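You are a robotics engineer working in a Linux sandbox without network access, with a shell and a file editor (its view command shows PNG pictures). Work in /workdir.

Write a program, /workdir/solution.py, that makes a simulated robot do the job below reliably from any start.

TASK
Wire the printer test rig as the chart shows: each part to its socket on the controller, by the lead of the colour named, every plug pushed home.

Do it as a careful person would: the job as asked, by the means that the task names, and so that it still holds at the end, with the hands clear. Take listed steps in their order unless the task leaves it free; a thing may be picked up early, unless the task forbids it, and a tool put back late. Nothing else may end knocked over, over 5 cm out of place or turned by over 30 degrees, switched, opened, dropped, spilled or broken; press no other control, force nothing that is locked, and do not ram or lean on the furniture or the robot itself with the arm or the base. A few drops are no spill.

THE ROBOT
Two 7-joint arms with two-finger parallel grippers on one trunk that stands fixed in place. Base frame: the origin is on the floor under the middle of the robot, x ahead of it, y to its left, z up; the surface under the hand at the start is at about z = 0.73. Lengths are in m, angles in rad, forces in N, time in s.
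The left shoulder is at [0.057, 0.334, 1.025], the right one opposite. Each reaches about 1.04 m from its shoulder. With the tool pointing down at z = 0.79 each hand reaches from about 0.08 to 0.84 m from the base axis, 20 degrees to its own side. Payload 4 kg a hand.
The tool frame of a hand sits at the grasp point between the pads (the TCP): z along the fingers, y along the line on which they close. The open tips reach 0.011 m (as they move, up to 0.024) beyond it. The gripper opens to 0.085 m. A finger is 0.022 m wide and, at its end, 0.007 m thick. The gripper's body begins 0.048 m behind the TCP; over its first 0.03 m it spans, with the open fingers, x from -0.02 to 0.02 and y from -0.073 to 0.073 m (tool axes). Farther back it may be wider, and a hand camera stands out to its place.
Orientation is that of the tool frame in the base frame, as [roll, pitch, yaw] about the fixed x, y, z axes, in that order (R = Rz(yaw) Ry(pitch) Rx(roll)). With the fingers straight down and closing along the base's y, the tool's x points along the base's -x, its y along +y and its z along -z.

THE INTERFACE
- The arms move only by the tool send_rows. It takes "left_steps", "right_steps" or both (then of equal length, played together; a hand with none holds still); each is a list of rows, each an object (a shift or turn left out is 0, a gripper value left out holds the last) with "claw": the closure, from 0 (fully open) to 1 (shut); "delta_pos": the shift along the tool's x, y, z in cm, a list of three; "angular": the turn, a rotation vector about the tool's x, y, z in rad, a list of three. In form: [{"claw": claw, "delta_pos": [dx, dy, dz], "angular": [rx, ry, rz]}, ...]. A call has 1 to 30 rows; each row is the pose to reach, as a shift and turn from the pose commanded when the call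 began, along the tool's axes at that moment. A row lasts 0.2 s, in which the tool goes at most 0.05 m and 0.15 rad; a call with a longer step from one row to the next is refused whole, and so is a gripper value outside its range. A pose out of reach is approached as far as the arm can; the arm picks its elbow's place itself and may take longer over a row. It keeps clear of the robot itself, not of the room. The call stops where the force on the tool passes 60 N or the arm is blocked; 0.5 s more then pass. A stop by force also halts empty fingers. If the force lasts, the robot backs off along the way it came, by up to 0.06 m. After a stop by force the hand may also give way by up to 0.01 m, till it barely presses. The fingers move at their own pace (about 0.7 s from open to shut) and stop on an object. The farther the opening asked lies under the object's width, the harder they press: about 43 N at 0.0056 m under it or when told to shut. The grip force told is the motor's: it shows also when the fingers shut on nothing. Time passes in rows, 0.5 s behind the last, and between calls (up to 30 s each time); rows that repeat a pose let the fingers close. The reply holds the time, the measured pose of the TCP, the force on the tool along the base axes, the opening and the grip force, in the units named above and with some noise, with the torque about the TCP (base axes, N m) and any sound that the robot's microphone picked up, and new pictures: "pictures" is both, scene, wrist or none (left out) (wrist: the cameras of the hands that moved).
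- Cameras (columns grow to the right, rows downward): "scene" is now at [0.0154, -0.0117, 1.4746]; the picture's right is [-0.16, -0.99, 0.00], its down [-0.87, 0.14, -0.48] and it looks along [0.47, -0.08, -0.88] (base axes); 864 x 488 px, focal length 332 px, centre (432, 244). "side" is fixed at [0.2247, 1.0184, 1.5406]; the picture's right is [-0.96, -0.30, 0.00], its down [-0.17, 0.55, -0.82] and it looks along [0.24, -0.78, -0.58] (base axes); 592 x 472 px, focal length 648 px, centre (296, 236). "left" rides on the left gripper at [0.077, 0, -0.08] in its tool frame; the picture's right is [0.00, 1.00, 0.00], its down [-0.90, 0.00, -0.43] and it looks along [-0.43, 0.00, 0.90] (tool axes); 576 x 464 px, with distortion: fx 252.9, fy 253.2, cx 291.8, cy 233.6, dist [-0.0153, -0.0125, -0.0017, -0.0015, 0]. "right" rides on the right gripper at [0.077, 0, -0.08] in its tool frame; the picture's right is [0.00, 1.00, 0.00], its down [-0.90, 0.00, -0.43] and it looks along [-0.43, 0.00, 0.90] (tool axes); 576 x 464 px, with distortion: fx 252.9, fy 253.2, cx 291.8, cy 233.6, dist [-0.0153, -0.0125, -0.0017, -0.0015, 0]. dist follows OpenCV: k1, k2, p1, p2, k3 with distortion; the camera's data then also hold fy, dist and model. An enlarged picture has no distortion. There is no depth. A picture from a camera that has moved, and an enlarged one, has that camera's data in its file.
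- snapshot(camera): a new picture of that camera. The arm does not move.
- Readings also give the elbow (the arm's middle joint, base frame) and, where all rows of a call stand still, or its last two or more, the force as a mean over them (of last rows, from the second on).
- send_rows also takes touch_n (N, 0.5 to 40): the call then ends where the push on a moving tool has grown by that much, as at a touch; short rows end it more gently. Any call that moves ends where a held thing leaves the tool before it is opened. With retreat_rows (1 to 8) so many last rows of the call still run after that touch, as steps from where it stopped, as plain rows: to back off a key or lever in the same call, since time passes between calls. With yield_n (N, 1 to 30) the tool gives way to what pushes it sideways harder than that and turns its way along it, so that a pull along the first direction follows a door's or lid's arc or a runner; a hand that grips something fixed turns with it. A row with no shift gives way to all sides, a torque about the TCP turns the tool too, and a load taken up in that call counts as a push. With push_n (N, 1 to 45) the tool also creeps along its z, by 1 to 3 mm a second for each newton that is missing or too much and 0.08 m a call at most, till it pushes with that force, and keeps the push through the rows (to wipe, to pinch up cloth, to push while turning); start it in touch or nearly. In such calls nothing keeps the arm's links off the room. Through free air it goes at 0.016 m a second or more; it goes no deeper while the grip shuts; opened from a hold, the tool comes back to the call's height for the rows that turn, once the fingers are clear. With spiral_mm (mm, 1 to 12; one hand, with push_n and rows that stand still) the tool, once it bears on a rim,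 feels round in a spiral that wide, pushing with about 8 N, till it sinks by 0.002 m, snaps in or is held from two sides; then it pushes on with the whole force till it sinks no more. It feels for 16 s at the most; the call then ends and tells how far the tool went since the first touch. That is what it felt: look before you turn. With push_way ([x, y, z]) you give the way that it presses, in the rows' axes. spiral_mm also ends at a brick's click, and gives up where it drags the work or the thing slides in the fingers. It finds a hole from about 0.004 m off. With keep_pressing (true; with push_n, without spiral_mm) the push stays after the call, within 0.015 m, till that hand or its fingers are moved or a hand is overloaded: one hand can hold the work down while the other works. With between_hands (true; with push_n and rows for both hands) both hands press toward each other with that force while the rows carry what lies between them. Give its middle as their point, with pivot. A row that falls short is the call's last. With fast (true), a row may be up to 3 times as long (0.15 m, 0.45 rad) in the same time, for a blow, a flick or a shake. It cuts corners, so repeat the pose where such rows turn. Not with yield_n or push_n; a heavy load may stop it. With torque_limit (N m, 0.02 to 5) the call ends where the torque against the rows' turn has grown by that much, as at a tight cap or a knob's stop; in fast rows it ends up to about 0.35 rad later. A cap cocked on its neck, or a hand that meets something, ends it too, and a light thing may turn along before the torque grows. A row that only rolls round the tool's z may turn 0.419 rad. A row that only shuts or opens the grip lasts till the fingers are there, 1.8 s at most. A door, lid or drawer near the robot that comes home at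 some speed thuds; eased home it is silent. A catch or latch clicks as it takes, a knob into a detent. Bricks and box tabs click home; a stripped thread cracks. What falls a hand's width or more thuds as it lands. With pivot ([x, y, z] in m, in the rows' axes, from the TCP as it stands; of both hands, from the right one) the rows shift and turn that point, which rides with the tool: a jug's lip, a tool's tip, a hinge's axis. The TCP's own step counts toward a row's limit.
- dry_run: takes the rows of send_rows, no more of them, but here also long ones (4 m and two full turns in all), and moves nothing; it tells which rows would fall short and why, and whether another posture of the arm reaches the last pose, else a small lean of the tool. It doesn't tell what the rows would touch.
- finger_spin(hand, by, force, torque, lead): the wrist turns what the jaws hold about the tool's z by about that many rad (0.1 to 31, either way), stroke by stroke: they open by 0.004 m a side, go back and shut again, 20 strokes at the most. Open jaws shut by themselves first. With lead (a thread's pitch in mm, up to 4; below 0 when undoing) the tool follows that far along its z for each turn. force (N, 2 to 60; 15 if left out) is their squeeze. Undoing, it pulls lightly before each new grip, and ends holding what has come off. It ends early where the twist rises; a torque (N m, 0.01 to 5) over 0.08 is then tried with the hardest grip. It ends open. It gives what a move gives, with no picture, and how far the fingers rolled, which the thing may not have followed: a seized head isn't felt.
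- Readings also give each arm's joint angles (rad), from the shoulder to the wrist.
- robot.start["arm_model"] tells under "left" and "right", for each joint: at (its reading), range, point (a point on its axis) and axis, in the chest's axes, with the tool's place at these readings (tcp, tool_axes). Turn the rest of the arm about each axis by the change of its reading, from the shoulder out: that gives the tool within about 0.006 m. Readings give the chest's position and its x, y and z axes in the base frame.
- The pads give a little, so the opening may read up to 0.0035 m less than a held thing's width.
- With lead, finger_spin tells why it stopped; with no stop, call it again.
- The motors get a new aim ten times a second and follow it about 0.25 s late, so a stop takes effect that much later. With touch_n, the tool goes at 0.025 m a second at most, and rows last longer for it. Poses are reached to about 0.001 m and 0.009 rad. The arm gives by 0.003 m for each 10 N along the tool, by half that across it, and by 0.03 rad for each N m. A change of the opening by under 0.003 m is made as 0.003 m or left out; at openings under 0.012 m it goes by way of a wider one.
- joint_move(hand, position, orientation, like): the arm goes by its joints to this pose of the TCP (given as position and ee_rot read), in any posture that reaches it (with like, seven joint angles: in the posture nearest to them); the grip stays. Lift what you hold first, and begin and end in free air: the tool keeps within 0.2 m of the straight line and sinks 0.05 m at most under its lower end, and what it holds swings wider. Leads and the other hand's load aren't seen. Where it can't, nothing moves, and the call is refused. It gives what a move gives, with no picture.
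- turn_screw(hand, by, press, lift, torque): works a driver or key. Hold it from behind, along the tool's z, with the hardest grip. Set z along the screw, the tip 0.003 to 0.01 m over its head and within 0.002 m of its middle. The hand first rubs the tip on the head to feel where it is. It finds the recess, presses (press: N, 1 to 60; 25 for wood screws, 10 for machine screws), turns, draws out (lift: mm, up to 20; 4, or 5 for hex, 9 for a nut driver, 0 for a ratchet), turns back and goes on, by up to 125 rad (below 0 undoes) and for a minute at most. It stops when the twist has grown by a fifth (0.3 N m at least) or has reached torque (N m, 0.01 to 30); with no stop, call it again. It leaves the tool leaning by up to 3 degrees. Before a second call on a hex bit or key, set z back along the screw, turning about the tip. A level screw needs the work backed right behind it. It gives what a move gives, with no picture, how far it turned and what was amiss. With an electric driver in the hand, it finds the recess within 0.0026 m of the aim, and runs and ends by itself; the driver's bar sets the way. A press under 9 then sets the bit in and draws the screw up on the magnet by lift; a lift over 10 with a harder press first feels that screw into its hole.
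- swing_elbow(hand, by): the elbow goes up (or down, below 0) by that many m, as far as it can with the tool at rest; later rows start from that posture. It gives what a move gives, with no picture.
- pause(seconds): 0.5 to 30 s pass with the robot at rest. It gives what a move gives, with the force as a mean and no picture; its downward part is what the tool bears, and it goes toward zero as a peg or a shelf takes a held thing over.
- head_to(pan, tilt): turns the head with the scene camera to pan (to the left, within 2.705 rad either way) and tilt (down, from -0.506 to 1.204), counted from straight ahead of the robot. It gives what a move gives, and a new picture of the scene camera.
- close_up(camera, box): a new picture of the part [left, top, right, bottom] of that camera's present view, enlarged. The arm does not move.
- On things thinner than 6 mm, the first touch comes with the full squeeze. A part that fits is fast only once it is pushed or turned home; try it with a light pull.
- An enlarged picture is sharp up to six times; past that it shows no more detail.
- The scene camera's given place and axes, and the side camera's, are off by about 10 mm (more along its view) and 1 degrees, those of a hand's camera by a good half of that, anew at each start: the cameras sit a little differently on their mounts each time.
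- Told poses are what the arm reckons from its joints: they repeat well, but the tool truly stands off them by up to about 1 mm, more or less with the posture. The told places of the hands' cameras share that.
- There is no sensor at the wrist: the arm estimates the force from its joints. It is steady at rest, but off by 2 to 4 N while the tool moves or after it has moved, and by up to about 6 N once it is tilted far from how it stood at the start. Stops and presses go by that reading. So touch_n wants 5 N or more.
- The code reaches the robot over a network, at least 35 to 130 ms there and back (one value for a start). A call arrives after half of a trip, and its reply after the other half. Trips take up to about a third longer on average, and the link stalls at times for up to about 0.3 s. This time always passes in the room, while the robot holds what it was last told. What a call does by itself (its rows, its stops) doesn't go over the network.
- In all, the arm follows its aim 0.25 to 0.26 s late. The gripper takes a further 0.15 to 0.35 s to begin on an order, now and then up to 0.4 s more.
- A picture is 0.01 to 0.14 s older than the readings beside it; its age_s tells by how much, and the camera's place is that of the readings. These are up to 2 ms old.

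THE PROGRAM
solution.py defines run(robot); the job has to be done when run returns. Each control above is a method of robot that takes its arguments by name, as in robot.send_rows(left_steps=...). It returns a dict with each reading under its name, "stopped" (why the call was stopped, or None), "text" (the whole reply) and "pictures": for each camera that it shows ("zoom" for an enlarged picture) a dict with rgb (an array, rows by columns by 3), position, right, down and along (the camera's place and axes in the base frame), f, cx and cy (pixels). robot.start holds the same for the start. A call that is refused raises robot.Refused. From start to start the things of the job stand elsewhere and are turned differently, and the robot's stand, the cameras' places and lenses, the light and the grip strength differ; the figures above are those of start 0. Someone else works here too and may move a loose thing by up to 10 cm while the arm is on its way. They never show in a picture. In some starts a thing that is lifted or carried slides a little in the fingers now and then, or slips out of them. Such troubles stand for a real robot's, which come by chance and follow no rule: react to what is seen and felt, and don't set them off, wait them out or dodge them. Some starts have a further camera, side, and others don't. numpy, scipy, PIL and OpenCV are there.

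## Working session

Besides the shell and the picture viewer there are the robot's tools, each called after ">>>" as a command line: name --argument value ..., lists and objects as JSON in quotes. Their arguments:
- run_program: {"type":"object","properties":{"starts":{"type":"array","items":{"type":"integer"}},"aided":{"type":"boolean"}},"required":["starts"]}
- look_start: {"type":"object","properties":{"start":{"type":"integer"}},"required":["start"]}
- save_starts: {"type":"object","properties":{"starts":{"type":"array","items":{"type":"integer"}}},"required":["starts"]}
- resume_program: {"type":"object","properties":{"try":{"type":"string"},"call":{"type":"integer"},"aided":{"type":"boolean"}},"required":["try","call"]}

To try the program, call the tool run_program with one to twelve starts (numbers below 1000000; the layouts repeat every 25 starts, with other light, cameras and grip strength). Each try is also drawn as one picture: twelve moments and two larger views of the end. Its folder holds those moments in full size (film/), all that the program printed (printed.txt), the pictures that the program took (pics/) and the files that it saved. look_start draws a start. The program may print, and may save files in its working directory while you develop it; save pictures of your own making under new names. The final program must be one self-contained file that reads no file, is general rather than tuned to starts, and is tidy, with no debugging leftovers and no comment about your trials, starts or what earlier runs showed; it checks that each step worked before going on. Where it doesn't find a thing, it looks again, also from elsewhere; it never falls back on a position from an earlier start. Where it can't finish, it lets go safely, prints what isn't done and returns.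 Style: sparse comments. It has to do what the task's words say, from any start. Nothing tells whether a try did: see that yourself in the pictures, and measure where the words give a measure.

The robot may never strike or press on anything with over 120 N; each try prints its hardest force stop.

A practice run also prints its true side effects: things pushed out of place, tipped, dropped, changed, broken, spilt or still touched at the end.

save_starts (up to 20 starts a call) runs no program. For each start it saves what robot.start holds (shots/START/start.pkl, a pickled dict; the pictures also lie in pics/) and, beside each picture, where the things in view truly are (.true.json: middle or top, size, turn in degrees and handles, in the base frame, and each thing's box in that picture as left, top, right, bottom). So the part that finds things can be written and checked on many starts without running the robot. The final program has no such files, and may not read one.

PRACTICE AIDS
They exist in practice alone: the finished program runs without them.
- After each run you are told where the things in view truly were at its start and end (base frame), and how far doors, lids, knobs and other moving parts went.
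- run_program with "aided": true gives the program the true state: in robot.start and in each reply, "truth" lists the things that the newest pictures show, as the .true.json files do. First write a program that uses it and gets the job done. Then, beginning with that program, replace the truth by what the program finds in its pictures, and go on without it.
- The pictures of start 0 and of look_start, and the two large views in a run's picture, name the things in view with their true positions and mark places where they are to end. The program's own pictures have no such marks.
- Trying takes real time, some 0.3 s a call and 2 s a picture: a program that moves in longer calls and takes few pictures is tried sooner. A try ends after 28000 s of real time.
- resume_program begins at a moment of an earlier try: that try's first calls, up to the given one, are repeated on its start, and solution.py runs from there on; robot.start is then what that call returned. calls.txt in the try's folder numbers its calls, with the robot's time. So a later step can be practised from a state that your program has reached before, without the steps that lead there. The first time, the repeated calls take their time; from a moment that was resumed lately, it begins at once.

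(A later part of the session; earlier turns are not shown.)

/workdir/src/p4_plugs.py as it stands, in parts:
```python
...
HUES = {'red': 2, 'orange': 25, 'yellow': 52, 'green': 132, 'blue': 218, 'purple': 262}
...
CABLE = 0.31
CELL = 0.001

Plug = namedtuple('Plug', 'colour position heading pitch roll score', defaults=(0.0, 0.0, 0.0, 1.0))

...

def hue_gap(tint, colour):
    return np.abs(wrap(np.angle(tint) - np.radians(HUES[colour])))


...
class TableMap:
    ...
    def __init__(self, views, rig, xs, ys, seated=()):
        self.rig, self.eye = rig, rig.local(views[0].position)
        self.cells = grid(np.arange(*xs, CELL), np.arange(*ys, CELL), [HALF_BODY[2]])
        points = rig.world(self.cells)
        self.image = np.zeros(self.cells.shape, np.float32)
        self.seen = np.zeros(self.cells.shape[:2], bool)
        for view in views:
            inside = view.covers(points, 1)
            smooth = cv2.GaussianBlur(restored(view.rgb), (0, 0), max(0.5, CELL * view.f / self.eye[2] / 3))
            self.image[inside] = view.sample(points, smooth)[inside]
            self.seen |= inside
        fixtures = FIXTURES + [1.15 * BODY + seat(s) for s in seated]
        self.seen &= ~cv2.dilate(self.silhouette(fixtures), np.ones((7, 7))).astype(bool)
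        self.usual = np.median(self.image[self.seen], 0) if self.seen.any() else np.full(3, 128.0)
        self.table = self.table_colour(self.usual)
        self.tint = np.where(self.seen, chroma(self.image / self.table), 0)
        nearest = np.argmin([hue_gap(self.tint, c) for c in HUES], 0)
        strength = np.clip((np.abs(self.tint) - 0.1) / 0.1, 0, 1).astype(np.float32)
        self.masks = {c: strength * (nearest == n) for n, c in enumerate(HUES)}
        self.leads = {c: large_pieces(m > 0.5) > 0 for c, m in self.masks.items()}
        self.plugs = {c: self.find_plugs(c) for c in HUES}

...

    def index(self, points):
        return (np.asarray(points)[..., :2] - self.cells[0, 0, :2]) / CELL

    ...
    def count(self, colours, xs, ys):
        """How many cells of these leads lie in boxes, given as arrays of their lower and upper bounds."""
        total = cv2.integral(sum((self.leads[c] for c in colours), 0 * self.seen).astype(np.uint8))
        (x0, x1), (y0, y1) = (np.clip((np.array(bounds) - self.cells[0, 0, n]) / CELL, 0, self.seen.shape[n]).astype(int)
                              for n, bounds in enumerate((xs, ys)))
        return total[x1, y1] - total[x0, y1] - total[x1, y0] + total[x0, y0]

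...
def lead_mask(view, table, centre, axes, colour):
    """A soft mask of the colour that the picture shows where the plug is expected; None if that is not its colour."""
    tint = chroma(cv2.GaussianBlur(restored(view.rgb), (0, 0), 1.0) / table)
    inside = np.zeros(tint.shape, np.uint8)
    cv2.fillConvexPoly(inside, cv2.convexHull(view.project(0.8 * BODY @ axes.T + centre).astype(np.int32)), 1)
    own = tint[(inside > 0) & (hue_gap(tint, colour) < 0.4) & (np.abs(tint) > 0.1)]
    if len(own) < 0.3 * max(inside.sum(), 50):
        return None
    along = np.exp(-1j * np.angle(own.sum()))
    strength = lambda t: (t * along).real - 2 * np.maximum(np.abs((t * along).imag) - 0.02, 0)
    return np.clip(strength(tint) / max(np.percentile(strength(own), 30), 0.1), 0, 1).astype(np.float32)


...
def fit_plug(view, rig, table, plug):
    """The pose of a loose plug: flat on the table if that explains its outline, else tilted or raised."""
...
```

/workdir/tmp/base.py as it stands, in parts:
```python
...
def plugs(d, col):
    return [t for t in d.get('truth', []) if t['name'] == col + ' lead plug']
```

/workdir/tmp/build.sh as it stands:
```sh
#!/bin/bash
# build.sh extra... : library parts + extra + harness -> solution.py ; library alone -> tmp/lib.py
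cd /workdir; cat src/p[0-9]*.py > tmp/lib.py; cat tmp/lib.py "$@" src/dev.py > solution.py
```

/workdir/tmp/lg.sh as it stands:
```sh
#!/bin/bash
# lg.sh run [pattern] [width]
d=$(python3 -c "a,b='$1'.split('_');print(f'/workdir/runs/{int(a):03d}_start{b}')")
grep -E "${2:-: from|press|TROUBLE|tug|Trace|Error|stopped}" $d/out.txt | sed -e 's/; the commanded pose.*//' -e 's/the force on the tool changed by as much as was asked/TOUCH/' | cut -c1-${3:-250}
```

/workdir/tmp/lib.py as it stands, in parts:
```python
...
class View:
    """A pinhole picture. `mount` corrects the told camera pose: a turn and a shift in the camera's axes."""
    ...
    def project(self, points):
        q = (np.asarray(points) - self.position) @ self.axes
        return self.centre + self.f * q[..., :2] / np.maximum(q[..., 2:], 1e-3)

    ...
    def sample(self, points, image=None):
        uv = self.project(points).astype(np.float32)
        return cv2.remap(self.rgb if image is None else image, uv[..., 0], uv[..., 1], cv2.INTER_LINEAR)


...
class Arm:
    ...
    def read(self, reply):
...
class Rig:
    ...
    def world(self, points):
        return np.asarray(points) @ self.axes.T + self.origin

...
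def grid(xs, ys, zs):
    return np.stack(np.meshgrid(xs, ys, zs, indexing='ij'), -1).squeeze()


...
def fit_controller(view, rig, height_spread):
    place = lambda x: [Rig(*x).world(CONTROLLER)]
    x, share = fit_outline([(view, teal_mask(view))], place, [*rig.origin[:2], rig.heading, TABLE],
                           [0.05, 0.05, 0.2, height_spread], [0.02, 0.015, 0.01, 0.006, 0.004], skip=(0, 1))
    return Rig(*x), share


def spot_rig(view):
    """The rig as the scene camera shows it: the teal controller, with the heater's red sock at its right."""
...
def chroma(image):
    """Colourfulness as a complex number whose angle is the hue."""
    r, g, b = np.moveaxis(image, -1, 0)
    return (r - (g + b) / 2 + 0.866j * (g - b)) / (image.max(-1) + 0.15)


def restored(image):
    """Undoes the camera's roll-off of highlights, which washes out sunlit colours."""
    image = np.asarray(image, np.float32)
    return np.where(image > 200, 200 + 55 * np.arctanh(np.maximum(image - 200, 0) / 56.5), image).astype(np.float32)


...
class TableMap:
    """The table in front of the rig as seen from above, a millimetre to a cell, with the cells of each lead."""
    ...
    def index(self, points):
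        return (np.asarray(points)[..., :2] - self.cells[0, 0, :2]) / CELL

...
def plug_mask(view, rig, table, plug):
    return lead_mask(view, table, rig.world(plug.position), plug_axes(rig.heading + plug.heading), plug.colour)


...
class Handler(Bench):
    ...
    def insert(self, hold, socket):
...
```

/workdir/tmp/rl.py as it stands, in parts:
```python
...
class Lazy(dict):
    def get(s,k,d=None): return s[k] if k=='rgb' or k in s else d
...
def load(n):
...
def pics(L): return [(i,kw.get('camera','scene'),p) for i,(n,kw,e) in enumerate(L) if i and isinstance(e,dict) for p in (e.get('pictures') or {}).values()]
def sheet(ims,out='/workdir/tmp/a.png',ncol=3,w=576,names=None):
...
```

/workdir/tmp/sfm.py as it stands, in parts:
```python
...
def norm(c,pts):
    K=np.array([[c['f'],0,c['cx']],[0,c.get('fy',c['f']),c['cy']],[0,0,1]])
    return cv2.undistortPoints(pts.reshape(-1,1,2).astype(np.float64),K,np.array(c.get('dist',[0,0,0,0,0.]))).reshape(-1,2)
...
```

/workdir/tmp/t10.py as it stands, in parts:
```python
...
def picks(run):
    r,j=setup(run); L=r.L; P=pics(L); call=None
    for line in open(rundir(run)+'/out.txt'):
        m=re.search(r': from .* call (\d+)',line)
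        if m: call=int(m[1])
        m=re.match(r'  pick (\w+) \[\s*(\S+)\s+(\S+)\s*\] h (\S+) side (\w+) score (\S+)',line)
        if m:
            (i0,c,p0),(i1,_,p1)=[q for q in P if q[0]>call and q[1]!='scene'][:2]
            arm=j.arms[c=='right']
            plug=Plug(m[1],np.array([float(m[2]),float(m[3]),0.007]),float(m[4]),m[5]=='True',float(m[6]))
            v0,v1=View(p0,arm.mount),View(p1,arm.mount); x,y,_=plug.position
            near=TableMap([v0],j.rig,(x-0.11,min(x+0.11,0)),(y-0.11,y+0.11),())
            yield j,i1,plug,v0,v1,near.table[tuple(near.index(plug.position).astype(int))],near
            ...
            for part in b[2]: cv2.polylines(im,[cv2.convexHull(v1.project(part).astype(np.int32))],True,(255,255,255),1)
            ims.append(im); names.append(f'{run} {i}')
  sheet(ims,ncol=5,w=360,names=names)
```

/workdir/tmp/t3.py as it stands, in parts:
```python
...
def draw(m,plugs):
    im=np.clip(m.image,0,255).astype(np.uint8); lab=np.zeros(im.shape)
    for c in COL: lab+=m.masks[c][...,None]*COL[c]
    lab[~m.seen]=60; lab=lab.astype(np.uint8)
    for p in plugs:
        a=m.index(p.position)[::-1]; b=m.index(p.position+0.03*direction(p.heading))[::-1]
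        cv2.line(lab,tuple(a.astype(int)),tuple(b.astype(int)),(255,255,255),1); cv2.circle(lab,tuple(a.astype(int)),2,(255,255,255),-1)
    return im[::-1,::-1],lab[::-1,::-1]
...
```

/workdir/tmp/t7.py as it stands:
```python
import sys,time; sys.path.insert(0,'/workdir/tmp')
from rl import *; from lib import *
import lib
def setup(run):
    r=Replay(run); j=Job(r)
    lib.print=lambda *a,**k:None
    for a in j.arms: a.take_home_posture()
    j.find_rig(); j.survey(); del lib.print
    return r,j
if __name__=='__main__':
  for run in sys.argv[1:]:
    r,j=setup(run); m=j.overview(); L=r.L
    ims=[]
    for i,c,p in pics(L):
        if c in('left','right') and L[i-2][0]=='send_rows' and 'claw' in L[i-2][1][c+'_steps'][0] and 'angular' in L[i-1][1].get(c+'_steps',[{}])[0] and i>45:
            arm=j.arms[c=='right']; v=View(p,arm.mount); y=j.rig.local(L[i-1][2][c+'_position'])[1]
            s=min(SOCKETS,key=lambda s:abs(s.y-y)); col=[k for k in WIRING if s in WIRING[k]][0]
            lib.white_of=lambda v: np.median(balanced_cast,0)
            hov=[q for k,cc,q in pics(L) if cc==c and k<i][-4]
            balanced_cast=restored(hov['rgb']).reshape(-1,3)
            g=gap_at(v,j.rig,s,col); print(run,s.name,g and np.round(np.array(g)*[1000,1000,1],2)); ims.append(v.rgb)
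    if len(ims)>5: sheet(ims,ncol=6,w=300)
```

```bash
cd /workdir && cat tmp/sh.py; python3 tmp/sh.py 4 470 17_1:o490,492-510,o512,o525,o545,o562,o584,o605,o651; tmp/lg.sh 17_1 'pick|grip|carried' 200 | tail -14
```

```text
import sys; sys.path.insert(0,'/workdir/tmp')
from rl import *
# sh.py ncol w run:idx,idx,lo-hi ...   (idx = first picture at or after that call; 'oN' = overview pair at or before N, stitched)
ims=[];names=[]
for a in sys.argv[3:]:
    r,l=a.split(':'); P=pics(load(r))
    for t in l.split(','):
        if t[0]=='o':
            S=[(i,p) for i,c,p in P if c=='scene' and i<=int(t[1:])][-2:]
            A=sorted(S,key=lambda s:-s[1]['cx']); 
            from lib import View,grid
            vs=[View(p) for i,p in S]; mid=np.mean([v.cast(np.array(v.rgb.shape[1::-1])/2,0.737) for v in vs],0)
            g=grid(mid[0]+np.arange(0.22,-0.2,-0.001),mid[1]+np.arange(0.5,-0.5,-0.001),[0.737]); im=np.zeros(g.shape,np.uint8)
            for v in vs: m=v.covers(g,1); im[m]=v.sample(g)[m]
            ims.append(im); names.append(f'{r} {t}')
        else:
            Q=[(i,p) for i,c,p in P if int(t.split('-')[0])<=i<=int(t.split('-')[1]) and c!='scene'] if '-' in t else [(i,p) for i,c,p in P if i>=int(t)][:1]
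            ims+=[p['rgb'] for i,p in Q]; names+=[f'{r} {i}' for i,p in Q]
sheet(ims,ncol=int(sys.argv[1]),w=int(sys.argv[2]),names=names)
  grip open 0.0179 F [ 0.74 -1.07  0.5 ] offset [-4.9 -0.4 19.7] score 0.65 dh 0.001
  carried None [ 1.4 -0.6  0.5] 0.0179
  pick orange [-0.191  0.179  0.012] h 0.00 p -0.18 r 1.80 score 0.79 room [0.06 0.06] [0.06 0.06] right lean -0.3 twist 0.00
  grip open 0.0 F [-1.29 -0.32  1.36] offset [ 4.8 -0.3 26.6] score 0.00 dh 0.000
TROUBLE the orange plug was not gripped call 508
  pick orange [-0.169  0.185  0.007] h 0.04 p 0.00 r 0.00 score 0.83 room [0.06 0.06] [0.06 0.06] right lean -0.3 twist 0.00
  grip open 0.0179 F [-1.37 -0.01 -0.04] offset [-1.6  0.9 21.9] score 0.82 dh -0.013
  carried None [-1.43 -0.54  0.94] 0.0179
  pick orange [-0.137  0.206  0.007] h 1.39 p 0.00 r 0.00 score 0.77 room [0.06 0.06] [0.06  0.011] right lean -0.3 twist 0.00
  grip open 0.0179 F [-2.83  1.2   2.01] offset [-1.4 -0.4 24.5] score 0.68 dh 0.044
  carried stopped in row 7 (right hand): TOUCH
  pick orange [-0.033 -0.167  0.007] h -1.32 p 0.00 r 0.00 score 0.82 room [0.06 0.06] [0.06  0.014] left lean 0.0 twist 0.00
  pick orange [-0.033 -0.167  0.007] h -1.32 p 0.00 r 0.00 score 0.83 room [0.06 0.06] [0.06  0.015] left lean 0.0 twist 0.00
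  pick orange [-0.047 -0.112  0.007] h -1.14 p 0.00 r 0.00 score 0.91 room [0.06 0.06] [0.06 0.06] left lean 0.0 twist 0.00
```

View /workdir/tmp/a.png

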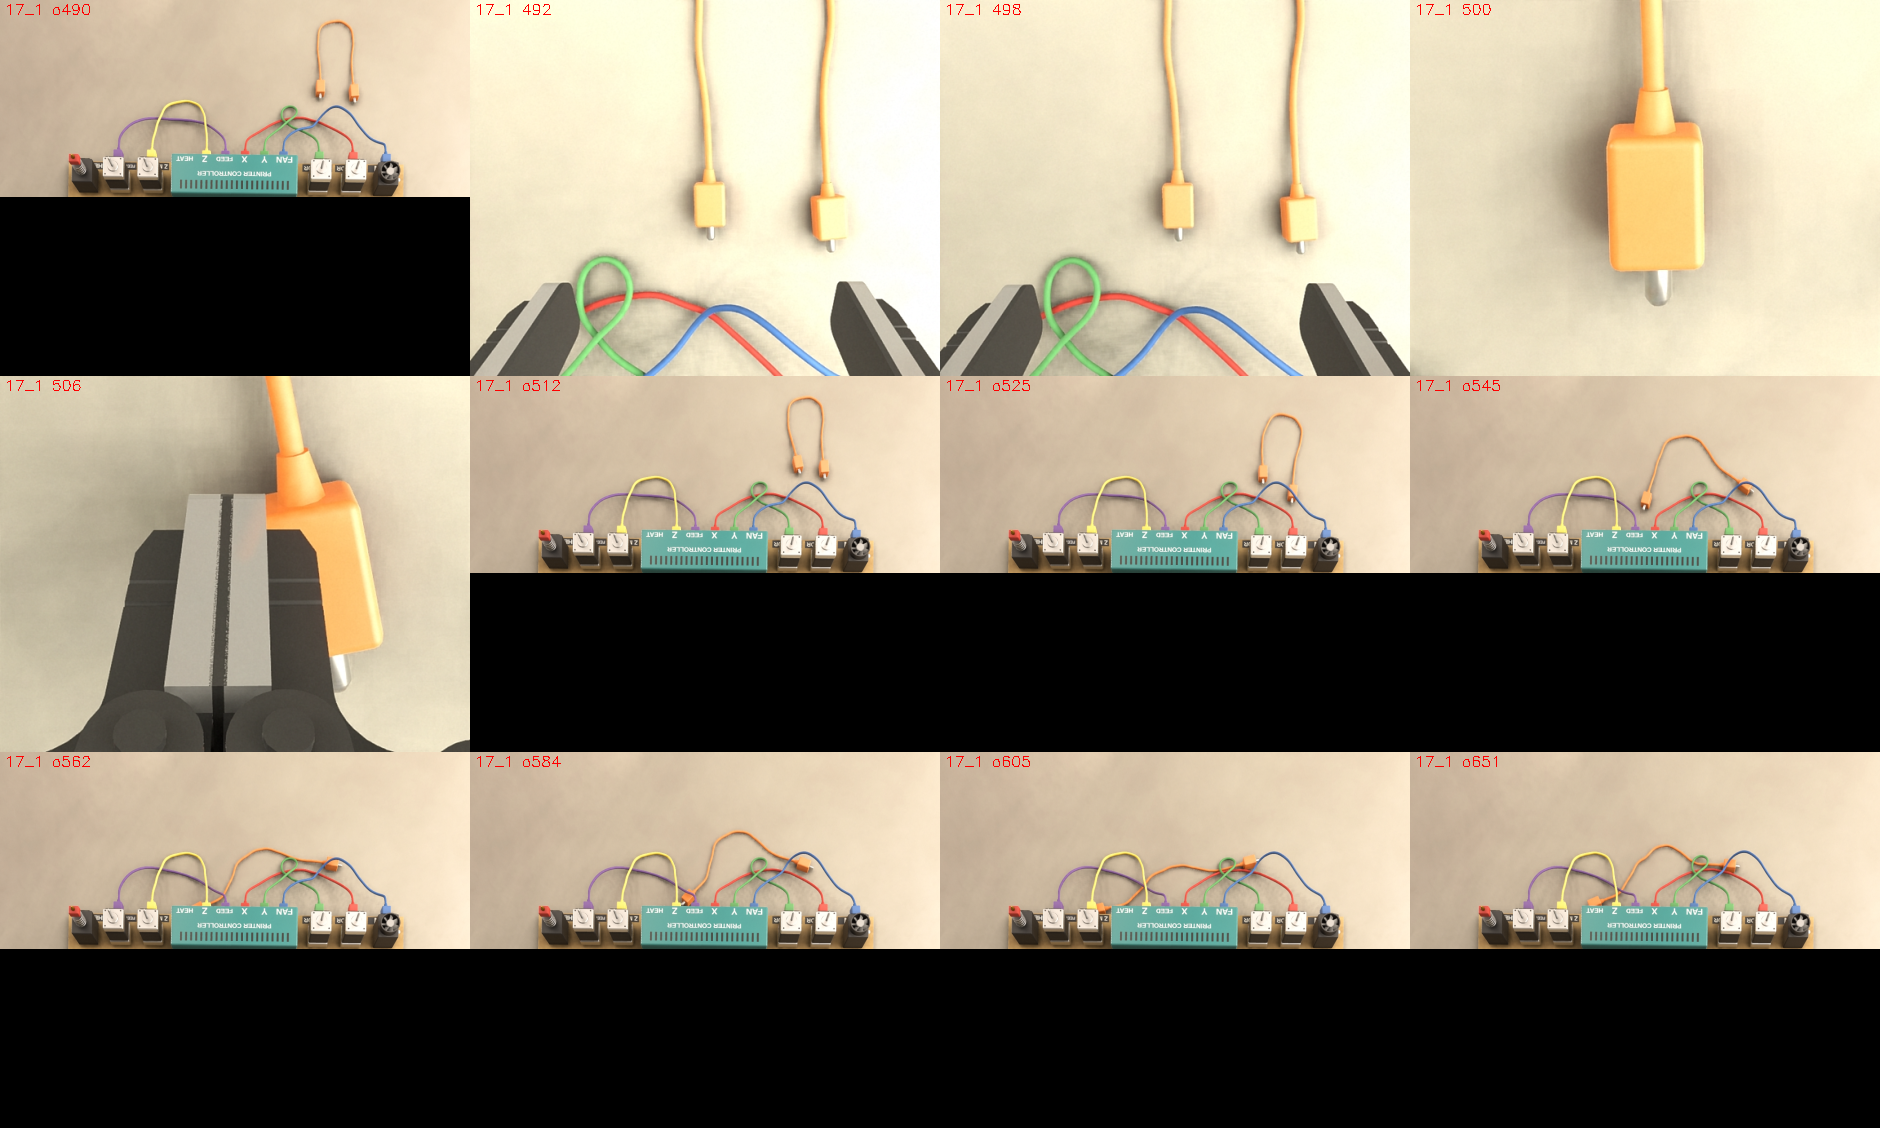

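```bash
cd /workdir && cat > tmp/t13.py <<'E'
import sys; sys.path.insert(0,'/workdir/tmp')
from t10 import *
ims=[]
for j,i,plug,v0,v1,table,near in picks('17_1'):
    if i in (500,529,46):
        m=plug_mask(v1,j.rig,table,plug); ims+=[v1.rgb,m,draw(near,[])[1]] if 'draw' in dir() else [v1.rgb,m]
        c=v1.project(j.rig.world(plug.position)).astype(int); print(i,table.round(),c)
        t=chroma(restored(v1.rgb)/table)
        for x in range(c[0]-75,c[0]+80,10): print('   ',x,v1.rgb[c[1],x],round(float(np.degrees(np.angle(t[c[1],x])))),round(float(abs(t[c[1],x])),2),round(float(m[c[1],x]),2)) if i==500 else 0
sheet(ims,ncol=6,w=300)
E
python3 tmp/t13.py
```

```text
Traceback (most recent call last):
  File "/workdir/tmp/t13.py", line 10, in <module>
    sheet(ims,ncol=6,w=300)
    ~~~~~^^^^^^^^^^^^^^^^^^
  File "/workdir/tmp/rl.py", line 31, in sheet
    H=max(i.shape[0] for i in o)
ValueError: max() iterable argument is empty
```

```bash
cd /workdir && du -sh runs; df -h . | tail -1; ls runs | tr '\n' ' '; ls shots | wc -l
```

```text
1.1G	runs
/dev/vda        252G  2.9G   79G   4% /
002_start0 003_start0 004_start0 005_start0 006_start9 007_start0 007_start1 007_start10 007_start11 007_start2 007_start3 007_start4 007_start5 007_start6 007_start7 007_start8 007_start9 008_start26 008_start4 012_start0 013_start0 014_start5 014_start9 015_start1 015_start8 015_start9 016_start1 016_start10 016_start8 016_start9 017_start1 017_start8 017_start9 72
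```

```bash
cd /workdir && python3 - <<'E'
s=open('tmp/t10.py').read()
s=s.replace(r'''m=re.match(r'  pick (\w+) \[\s*(\S+)\s+(\S+)\s*\] h (\S+) side (\w+) score (\S+)',line)''',r'''m=re.match(r'  pick (\w+) \[\s*(\S+)\s+([^\s\]]+)[^\]]*\] h (\S+) (.*) score (\S+)',line)''')
s=s.replace("float(m[4]),m[5]=='True',float(m[6]))","float(m[4]),0.0,0.0,float(m[6]))")
open('tmp/t10.py','w').write(s)
E
sed -i 's/if i in (500,529,46):/if plug.colour=="orange" and i<540:/' tmp/t13.py; python3 tmp/t13.py
```

```text
46 [215. 198. 170.] [304 246]
66 [209. 195. 169.] [284 241]
500 [227. 206. 176.] [296 226]
    221 [142 125 103] 35 0.05 0.12
    231 [135 115  95] 21 0.06 0.17
    241 [180 130  92] 24 0.25 0.66
    251 [255 188  96] 25 0.48 1.0
    261 [254 211 120] 32 0.38 1.0
    271 [255 211 120] 29 0.4 1.0
    281 [254 210 120] 31 0.38 0.96
    291 [253 210 120] 33 0.37 1.0
    301 [255 212 122] 28 0.4 1.0
    311 [255 212 123] 28 0.39 1.0
    321 [253 210 120] 33 0.37 0.96
    331 [254 211 124] 30 0.37 0.99
    341 [253 212 126] 33 0.35 0.95
    351 [255 255 189] 78 0.25 0.0
    361 [209 183 153] 25 0.04 0.15
    371 [214 196 168] 180 0.01 0.0
529 [213. 197. 170.] [294 237]
```

View /workdir/tmp/a.png

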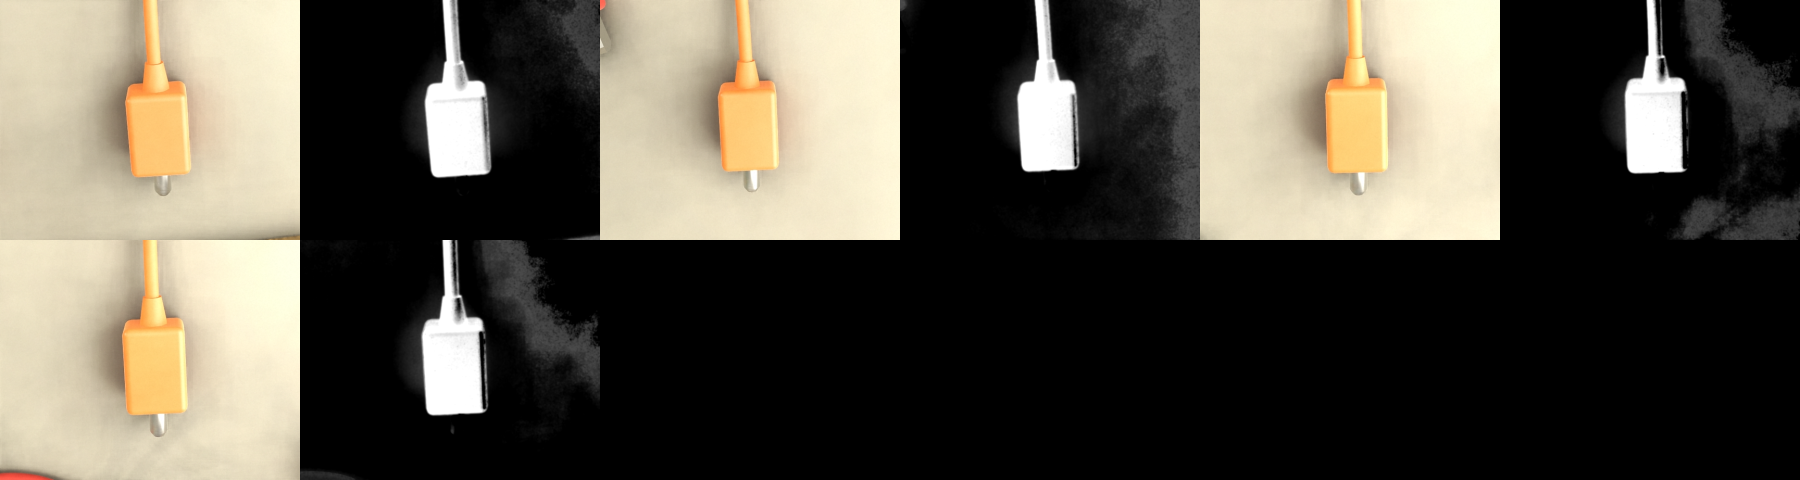

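```bash
cd /workdir && cat > tmp/t13.py <<'E'
import sys; sys.path.insert(0,'/workdir/tmp')
from t10 import *; from t3 import draw
r,j=setup('17_1'); P={i:p for i,c,p in pics(r.L)}; ims=[]
for i in (492,498):
    v=View(P[i],j.arms[1].mount); x,y=-0.189,0.179
    m=TableMap([v],j.rig,(x-0.11,x+0.11),(y-0.11,y+0.11),()); ims+=draw(m,sum(m.plugs.values(),[]))
    print({c:[(p.position.round(3),round(p.score,2)) for p in ps] for c,ps in m.plugs.items() if ps},m.usual)
    c=m.index([x,y]).astype(int)
    print([(m.image[c[0],k].round().tolist(),m.table[c[0],k].round().tolist(),round(float(np.degrees(np.angle(m.tint[c[0],k])))),round(float(abs(m.tint[c[0],k])),2)) for k in range(c[1]-12,c[1]+13,6)])
    print(v.sample(j.rig.world(grid([x],np.arange(y-0.012,y+0.013,0.006),[0.007]))[None]))
sheet(ims,ncol=4,w=400)
E
python3 tmp/t13.py
```

```text
{} [303.10632 255.58868 210.8784 ]
[([162.0, 145.0, 123.0], [239.0, 214.0, 182.0], 56, 0.01), ([318.0, 234.0, 144.0], [238.0, 214.0, 181.0], 33, 0.32), ([308.0, 245.0, 152.0], [246.0, 221.0, 185.0], 40, 0.27), ([308.0, 247.0, 157.0], [262.0, 236.0, 193.0], 40, 0.24), ([221.0, 198.0, 171.0], [278.0, 252.0, 202.0], -113, 0.06)]
[[[161 145 122]
  [255 231 144]
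  [254 238 153]
  [254 239 157]
  [221 198 172]]]
{'orange': [(array([-0.188,  0.179,  0.007]), 0.79)]} [252.23494 230.65828 198.22203]
[([146.0, 130.0, 109.0], [216.0, 201.0, 173.0], 23, 0.05), ([318.0, 217.0, 136.0], [217.0, 200.0, 172.0], 26, 0.36), ([312.0, 225.0, 144.0], [226.0, 206.0, 176.0], 29, 0.32), ([310.0, 228.0, 148.0], [241.0, 215.0, 184.0], 32, 0.29), ([210.0, 192.0, 166.0], [255.0, 225.0, 191.0], -159, 0.04)]
[[[145 131 110]
  [255 218 136]
  [255 224 144]
  [254 225 148]
  [211 193 166]]]
```

```bash
cd /workdir && grep -n -B6 -A6 "slipped" runs/017_start8/out.txt | cut -c1-260; grep -h "line up" runs/017_start8/out.txt | cut -c10-; python3 - <<'E'
import sys; sys.path.insert(0,'tmp')
from rl import *
L=load('17_1')
for i in range(606,612):
    n,kw,e=L[i]; print(i,n,e.get('left_position'),e.get('left_ft_force'),e.get('stopped'),[l for l in e['text'].split('\n') if not l.startswith(('left','right','chest','head','time'))], str(kw.get('left_steps',[''])[-1])[:150])
E
```

```text
32-ends {'blue': [(-0.064, -0.035, -0.1), (-0.072, -0.11, -0.1)], 'green': [(-0.15, 0.386, -0.3), (-0.168, 0.313, -0.3)], 'yellow': [(-0.172, -0.281, -0.4), (-0.197, -0.351, -0.4)], 'purple': [(-0.151, -0.143, -0.0), (-0.153, -0.068, -0.0)], 'orange': [(-0.19,
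33-purple: from [-0.151 -0.143] to [-0.17 -0.21] cost 2.76 call 153 order bpyog
34-  pick purple [-0.151 -0.143  0.007] h 0.04 p 0.00 r 0.00 score 0.95 room [0.06 0.06] [0.037 0.06 ] right lean 0.0 twist 0.00
35-  grip open 0.018 F [ 1.28 -1.47  2.69] offset [-1.6 -0.4 19.9] score 0.81 dh -0.001
36-   # 165 send_rows heard: thud | stopped in row 8 (right hand): the held thing left the tool; the commanded pose is now the measured one
37-  carried stopped in row 8 (right hand): the held thing left the tool; the commanded pose is now the measured one [ 0.5 -2.1  1.3] 0.0
38:TROUBLE the purple plug slipped out of the fingers call 165
39-ends {'blue': [(-0.064, -0.035, -0.1), (-0.072, -0.11, -0.1)], 'green': [(-0.15, 0.386, -0.3), (-0.168, 0.313, -0.3)], 'yellow': [(-0.172, -0.281, -0.4), (-0.197, -0.351, -0.4)], 'purple': [(-0.13, -0.205, -0.0), (-0.151, -0.073, 0.5)], 'orange': [(-0.19, 0
40-purple: from [-0.151 -0.073] to [-0.15 -0.15] cost 1.13 call 170 order bpyog
41-  pick purple [-0.151 -0.073  0.007] h 0.46 p 0.00 r 0.00 score 0.95 room [0.06 0.06] [0.048 0.021] right lean 0.0 twist 0.00
42-  grip open 0.018 F [ 1.1  -0.34  1.67] offset [-1.9 -0.3 19.7] score 0.77 dh 0.001
43-  carried None [0.42 0.11 1.98] 0.018
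44-ends {'blue': [(-0.064, -0.035, -0.1), (-0.072, -0.11, -0.1)], 'green': [(-0.15, 0.386, -0.3), (-0.168, 0.313, -0.3)], 'yellow': [(-0.172, -0.281, -0.4), (-0.197, -0.351, -0.4)], 'purple': [(-0.149, -0.15, -0.0), (-0.13, -0.205, -0.0)], 'orange': [(-0.19, 0
 X motor seen True hole [-2.6 -0.1  0. ] slid [-0.1  0.3 -0.   0.1 -1.6] share 0.84
 controller X seen True hole [ 0.6 -0.2  0. ] slid [ 1.6 -0.3  0.  -0.5 -0.9] share 0.81
 controller FAN seen True hole [ 0.1 -0.2  0. ] slid [ 0.  -0.1  0.  -0.5  3.8] share 0.74
 fan seen True hole [ 0.4 -0.   0. ] slid [ 1.3  0.9  0.  -0.7 -4.2] share 0.73
 controller FEED seen True hole [ 0.3 -0.2  0. ] slid [ 0.1  0.3  0.   0.1 -0.6] share 0.86
 feed motor seen True hole [-0.1 -0.2  0. ] slid [ 1.   0.2 -0.   0.2  0.7] share 0.89
 Z motor seen True hole [-0.  -0.4  0. ] slid [ 0.6 -0.2  0.  -0.2  0.4] share 0.75
 controller Z seen True hole [ 0.3 -0.   0. ] slid [ 1.4  0.   0.  -0.2  1.2] share 0.73
 controller HEAT seen True hole [0.2 0.  0. ] slid [ 0.2  0.   0.  -0.2 -0.7] share 0.76
 heater seen True hole [-0.  -0.2  0. ] slid [ 0.6  0.6  0.  -0.8 -0.4] share 0.76
 Y motor seen True hole [-3.2 -0.   0. ] slid [-0.4  0.1 -0.   0.  -0. ] share 0.87
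 controller Y seen True hole [-0.4 -0.1  0. ] slid [-1.4 -0.4 -0.   0.2  1. ] share 0.84
606 send_rows [0.6444, 0.1948, 0.8398] [-0.1, -1.9, -1.1] None [] {'delta_pos': [35.53191835673953, -22.355534245744707, 23.041573929605608], 'angular': [-0.003309974121451016, -0.00245933426282291, -0.26208552602514
607 close_up None None None ['1.25 times; it has an f, cx and cy of its own'] 
608 send_rows [0.6429, 0.1937, 0.8035] [1.9, -1.6, -0.9] None [] {'delta_pos': [0.1940340892953914, 0.11783243441835932, 3.615093886893391], 'angular': [-0.00041256913534346837, 0.004999572540602711, -0.002090502775
609 close_up None None None ['3.96 times; it has an f, cx and cy of its own'] 
610 dry_run None None None ['every row is in reach'] {'delta_pos': [-0.21232377797163038, -0.1459448805317606, 4.709358305103382], 'angular': [0.001584919724217387, -0.002006141579995423, 0.0077238167656
611 send_rows [0.6201, 0.1858, 0.8117] [-27.8, -9.6, 48.3] None [] {'delta_pos': [-0.20722378137162967, -0.14188362371724636, 2.15936663918998], 'angular': [0.001584919724217387, -0.002006141579995423, 0.0077238167656
```

```bash
cd /workdir && cat > tmp/ed.py <<'E'
def sub(path, pairs):
    s=open(path).read()
    for a,b in pairs:
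        assert s.count(a)==1,(path,a,s.count(a))
        s=s.replace(a,b)
    open(path,'w').write(s)
def between(path,a,b,new):
    s=open(path).read(); i=s.index(a); k=s.index(b,i) if b else len(s)
    open(path,'w').write(s[:i]+new+s[k:])
E
cat > tmp/t14.py <<'E'
import sys; sys.path.insert(0,'/workdir/tmp')
from t10 import *
for run in sys.argv[1:]:
    out=[]
    for j,i,plug,v0,v1,table,near in picks(run):
        a=fit_plug(v0,j.rig,table,plug); b=fit_plug(v1,j.rig,table,a)
        m=max([p.score for p in near.plugs[plug.colour] if np.linalg.norm(p.position-plug.position)<0.02]+[0])
        out.append(f"{plug.colour[0]}{m*100:.0f}/{a.score*100:.0f}/{b.score*100:.0f}"+(f'(p{b.pitch:.1f} r{b.roll:.1f})' if b.pitch or b.roll else ''))
    print(run,' '.join(out))
E
python3 tmp/t14.py 17_1 15_1 17_8
python3 - <<'E'
import sys; sys.path.insert(0,'tmp')
from ed import *
sub('src/p4_plugs.py',[("""def hue_gap(""",'''def true_hue(image, table):
    """The chroma with channels that are at their limit taken to be brighter still."""
    return chroma((image + 1.4 * np.maximum(image - CLIPPED, 0)) / table)


def hue_gap('''),
("CELL = 0.001\n","CELL = 0.001\nCLIPPED = 277\n"),
("        nearest = np.argmin([hue_gap(self.tint, c) for c in HUES], 0)\n","        nearest = np.argmin([hue_gap(true_hue(self.image, self.table), c) for c in HUES], 0)\n"),
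("""    tint = chroma(cv2.GaussianBlur(restored(view.rgb), (0, 0), 1.0) / table)
""","""    image = cv2.GaussianBlur(restored(view.rgb), (0, 0), 1.0)
    tint = np.abs(chroma(image / table)) * np.exp(1j * np.angle(true_hue(image, table)))
"""),
("""    return np.clip(strength(tint) / max(np.percentile(strength(own), 30), 0.1), 0, 1).astype(np.float32)
""","""    glint = (np.median(image, -1) > CLIPPED) * np.abs(tint) * ((tint * along).real > 0)
    return np.clip(np.maximum(strength(tint), 0.9 * glint) / max(np.percentile(strength(own), 30), 0.1), 0, 1).astype(np.float32)
""")])
E
tmp/build.sh; python3 tmp/t14.py 17_1 15_1 17_8
```

```text
17_1 o85/79/92 o93/88/91 r97/90/95 r92/91/94 g93/91/94 g90/84/94 b90/92/94 b95/92/94 b91/91/94 b93/92/95 p93/86/95 p88/86/95 y96/78/74 y95/90/95(p0.1 r0.0) o79/78/79(p-0.2 r1.8) o87/75/83 o90/79/77 o75/73/82 o75/75/83 o96/88/91
15_1 o83/77/93 r94/91/95 r97/89/95 r93/87/95 g90/91/94 b90/92/94 b94/91/94 b96/93/91 b95/92/95(p0.3 r0.0) b90/93/95(p0.2 r0.2) b92/94/95(p0.2 r0.2) b72/80/85(p0.3 r1.2) b74/77/85(p0.3 r1.2)
17_8 o96/90/94 o96/92/94 r96/90/95 r96/92/95 p91/92/95 p90/85/95 b95/88/95 b88/89/95 p92/90/95 p95/93/95 y93/91/92 y98/92/92 o98/92/93 o97/89/94 o94/91/93 o98/86/93 g89/92/95 g88/83/95
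17_1 o87/85/92 o93/84/92 r97/90/95 r92/91/94 g93/91/94 g90/83/94 b90/92/94 b95/92/94 b91/91/94 b93/92/95 p93/86/95 p88/86/95 y89/89/93 y94/90/95(p0.1 r0.0) o85/88/92 o89/87/92 o90/85/92 o75/73/84 o72/76/85 o96/89/93
15_1 o85/80/93 r94/91/95 r97/89/95 r93/87/95 g90/91/94 b90/92/94 b94/91/94 b96/93/91 b95/92/95(p0.3 r0.0) b90/93/95(p0.2 r0.2) b92/94/95(p0.2 r0.2) b72/80/85(p0.3 r1.2) b74/77/85(p0.3 r1.2)
17_8 o96/90/94 o95/92/94 r96/90/95 r96/92/95 p91/92/95 p90/85/95 b95/88/95 b88/89/95 p92/90/95 p95/93/95 y92/91/92 y87/92/92 o98/92/93 o97/89/94 o94/91/93 o98/86/93 g89/92/95 g88/83/95
```

```bash
cd /workdir && cat > tmp/t15.py <<'E'
import sys; sys.path.insert(0,'/workdir/tmp')
from t10 import *
def show(tag,m,p):
    c=m.index(p.position).astype(int); px=np.median(m.image[c[0]-4:c[0]+5,c[1]-4:c[1]+5].reshape(-1,3),0); t=m.table[tuple(c)]; q=px/t
    print(tag,p.colour[:3],px.round(),t.round(),'G/R %.2f B/G %.2f'%(q[1]/q[0],q[2]/q[1]),'hue',round(float(np.degrees(np.angle(chroma(q))))),round(float(np.degrees(np.angle(true_hue(px,t))))),round(p.score,2))
for run in ('17_1','17_8'):
    for j,i,plug,v0,v1,table,near in picks(run):
        if plug.colour in('yellow','orange') and i<540: show(f'{run} {i}',near,plug)
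for s in (1,3,4,6):
    L=load(f'7_{s}'); P=pics(L); v=View(P[1][2]); rig=spot_rig(v); rig,_=fit_controller(v,rig,0.01)
    m=TableMap([View(P[2][2]),View(P[3][2])],rig,(-.38,0),(-.58,.58))
    for c in ('yellow','orange'):
        for p in m.plugs[c]: show(f'scene {s}',m,p)
E
python3 tmp/t15.py
```

```text
17_1 46 ora [313. 218. 140.] [215. 198. 170.] G/R 0.76 B/G 0.75 hue 26 18 0.92
17_1 66 ora [311. 211. 136.] [209. 195. 169.] G/R 0.73 B/G 0.74 hue 24 17 0.91
17_1 424 yel [309. 310. 132.] [177. 163. 142.] G/R 1.08 B/G 0.49 hue 68 67 0.74
17_1 457 yel [271. 238. 116.] [169. 156. 137.] G/R 0.95 B/G 0.56 hue 54 54 0.95
17_1 500 ora [315. 225. 145.] [227. 206. 176.] G/R 0.79 B/G 0.75 hue 29 20 0.79
17_1 529 ora [313. 215. 139.] [213. 197. 170.] G/R 0.75 B/G 0.75 hue 25 18 0.83
17_8 46 ora [239. 148.  82.] [144. 142. 134.] G/R 0.63 B/G 0.59 hue 24 24 0.94
17_8 66 ora [271. 156.  84.] [152. 150. 141.] G/R 0.58 B/G 0.57 hue 22 22 0.94
17_8 328 yel [233. 203.  70.] [125. 122. 109.] G/R 0.89 B/G 0.39 hue 51 51 0.92
17_8 362 yel [271. 222.  85.] [142. 140. 128.] G/R 0.84 B/G 0.42 hue 46 46 0.92
17_8 399 ora [216. 132.  66.] [128. 125. 114.] G/R 0.62 B/G 0.55 hue 25 25 0.93
17_8 419 ora [234. 148.  87.] [143. 142. 134.] G/R 0.64 B/G 0.62 hue 24 24 0.94
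17_8 439 ora [222. 132.  65.] [127. 123. 112.] G/R 0.62 B/G 0.54 hue 25 25 0.93
17_8 474 ora [248. 154.  92.] [148. 145. 134.] G/R 0.63 B/G 0.65 hue 22 22 0.93
scene 1 ora [317. 173. 100.] [182. 163. 140.] G/R 0.61 B/G 0.68 hue 19 14 0.91
scene 1 ora [317. 183. 112.] [191. 171. 147.] G/R 0.64 B/G 0.71 hue 20 14 0.89
scene 1 ora [317. 240. 104.] [162. 145. 124.] G/R 0.84 B/G 0.51 hue 44 33 0.45
scene 3 yel [205. 195.  94.] [143. 137. 120.] G/R 0.99 B/G 0.55 hue 59 59 0.89
scene 3 yel [212. 213. 119.] [138. 132. 113.] G/R 1.05 B/G 0.65 hue 67 67 0.86
scene 3 ora [210. 134.  69.] [131. 125. 109.] G/R 0.67 B/G 0.59 hue 27 27 0.97
scene 3 ora [209. 131.  66.] [130. 125. 109.] G/R 0.66 B/G 0.57 hue 27 27 0.94
scene 4 yel [307. 225.  92.] [144. 122.  96.] G/R 0.87 B/G 0.52 hue 46 37 0.51
scene 4 ora [307. 189. 121.] [187. 155. 125.] G/R 0.74 B/G 0.79 hue 22 16 0.72
scene 4 ora [311. 199. 131.] [199. 167. 133.] G/R 0.76 B/G 0.83 hue 20 14 0.42
scene 6 yel [221. 190.  63.] [114. 109.  99.] G/R 0.90 B/G 0.36 hue 52 52 0.97
scene 6 yel [218. 187.  61.] [111. 105.  96.] G/R 0.90 B/G 0.36 hue 52 52 0.95
scene 6 ora [245. 141.  75.] [138. 130. 121.] G/R 0.61 B/G 0.57 hue 23 23 0.94
scene 6 ora [254. 145.  80.] [141. 133. 124.] G/R 0.61 B/G 0.59 hue 23 23 0.93
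```

```bash
cd /workdir && python3 - <<'E'
import sys; sys.path.insert(0,'tmp')
from ed import *
between('src/p4_plugs.py','def true_hue(','def hue_gap(','')
sub('src/p4_plugs.py',[
("        nearest = np.argmin([hue_gap(true_hue(self.image, self.table), c) for c in HUES], 0)\n","        nearest = self.nearest_colours()\n"),
("    tint = np.abs(chroma(image / table)) * np.exp(1j * np.angle(true_hue(image, table)))\n","    tint = chroma(image / table)\n"),
("    def index(self, points):",'''    def nearest_colours(self):
        """Each cell's place in HUES. Orange whose red is clipped has yellow's hue, but keeps more blue."""
        nearest, relative = np.argmin([hue_gap(self.tint, c) for c in HUES], 0), self.image / self.table
        bleached = (self.image[..., 0] > CLIPPED) & (self.image[..., 1] < CLIPPED) & (relative[..., 2] > 0.65 * relative[..., 1])
        return np.where(bleached & (nearest == list(HUES).index('yellow')), list(HUES).index('orange'), nearest)

    def index(self, points):''')])
E
tmp/build.sh; python3 tmp/t14.py 17_1 15_1 17_8; sed -i 's/,round(float(np.degrees(np.angle(true_hue(px,t)))))//' tmp/t15.py; python3 tmp/t15.py | grep -E 'scene [14]'; python3 tmp/t13.py | grep orange
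```

```text
17_1 o86/79/92 o93/88/92 r97/90/95 r92/91/94 g93/91/94 g90/84/94 b90/92/94 b95/92/94 b91/91/94 b93/92/95 p93/86/95 p88/86/95 y95/78/90 y94/90/95(p0.1 r0.0) o88/86/90 o89/75/91 o90/79/93 o75/73/82 o74/75/83 o96/88/91
15_1 o85/73/93 r94/91/95 r97/89/95 r93/87/95 g90/91/94 b90/92/94 b94/91/94 b96/93/91 b95/92/95(p0.3 r0.0) b90/93/95(p0.2 r0.2) b92/94/95(p0.2 r0.2) b72/80/85(p0.3 r1.2) b74/77/85(p0.3 r1.2)
17_8 o96/90/94 o96/92/94 r96/90/95 r96/92/95 p91/92/95 p90/85/95 b95/88/95 b88/89/95 p92/90/95 p95/93/95 y93/91/92 y98/92/92 o98/92/93 o97/89/94 o94/91/93 o98/86/93 g89/92/95 g88/83/95
scene 1 yel [317. 242. 106.] [161. 145. 123.] G/R 0.85 B/G 0.51 hue 45 0.94
scene 1 yel [235. 183. 108.] [158. 141. 119.] G/R 0.87 B/G 0.70 hue 41 0.6
scene 1 ora [317. 173. 100.] [182. 163. 140.] G/R 0.61 B/G 0.68 hue 19 0.92
scene 1 ora [317. 183. 112.] [191. 171. 147.] G/R 0.64 B/G 0.71 hue 20 0.9
scene 4 yel [308. 224.  91.] [143. 121.  95.] G/R 0.86 B/G 0.52 hue 46 0.77
scene 4 yel [311. 233. 101.] [147. 127. 101.] G/R 0.87 B/G 0.55 hue 46 0.64
scene 4 ora [312. 198. 131.] [199. 168. 134.] G/R 0.76 B/G 0.83 hue 20 0.82
scene 4 ora [307. 189. 121.] [187. 155. 125.] G/R 0.74 B/G 0.79 hue 22 0.8
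{'orange': [(array([-0.187,  0.179,  0.007]), 0.72)]} [303.10632 255.58868 210.8784 ]
{'orange': [(array([-0.188,  0.179,  0.007]), 0.88), (array([-0.181,  0.25 ,  0.007]), 0.43)]} [252.23494 230.65828 198.22203]
```

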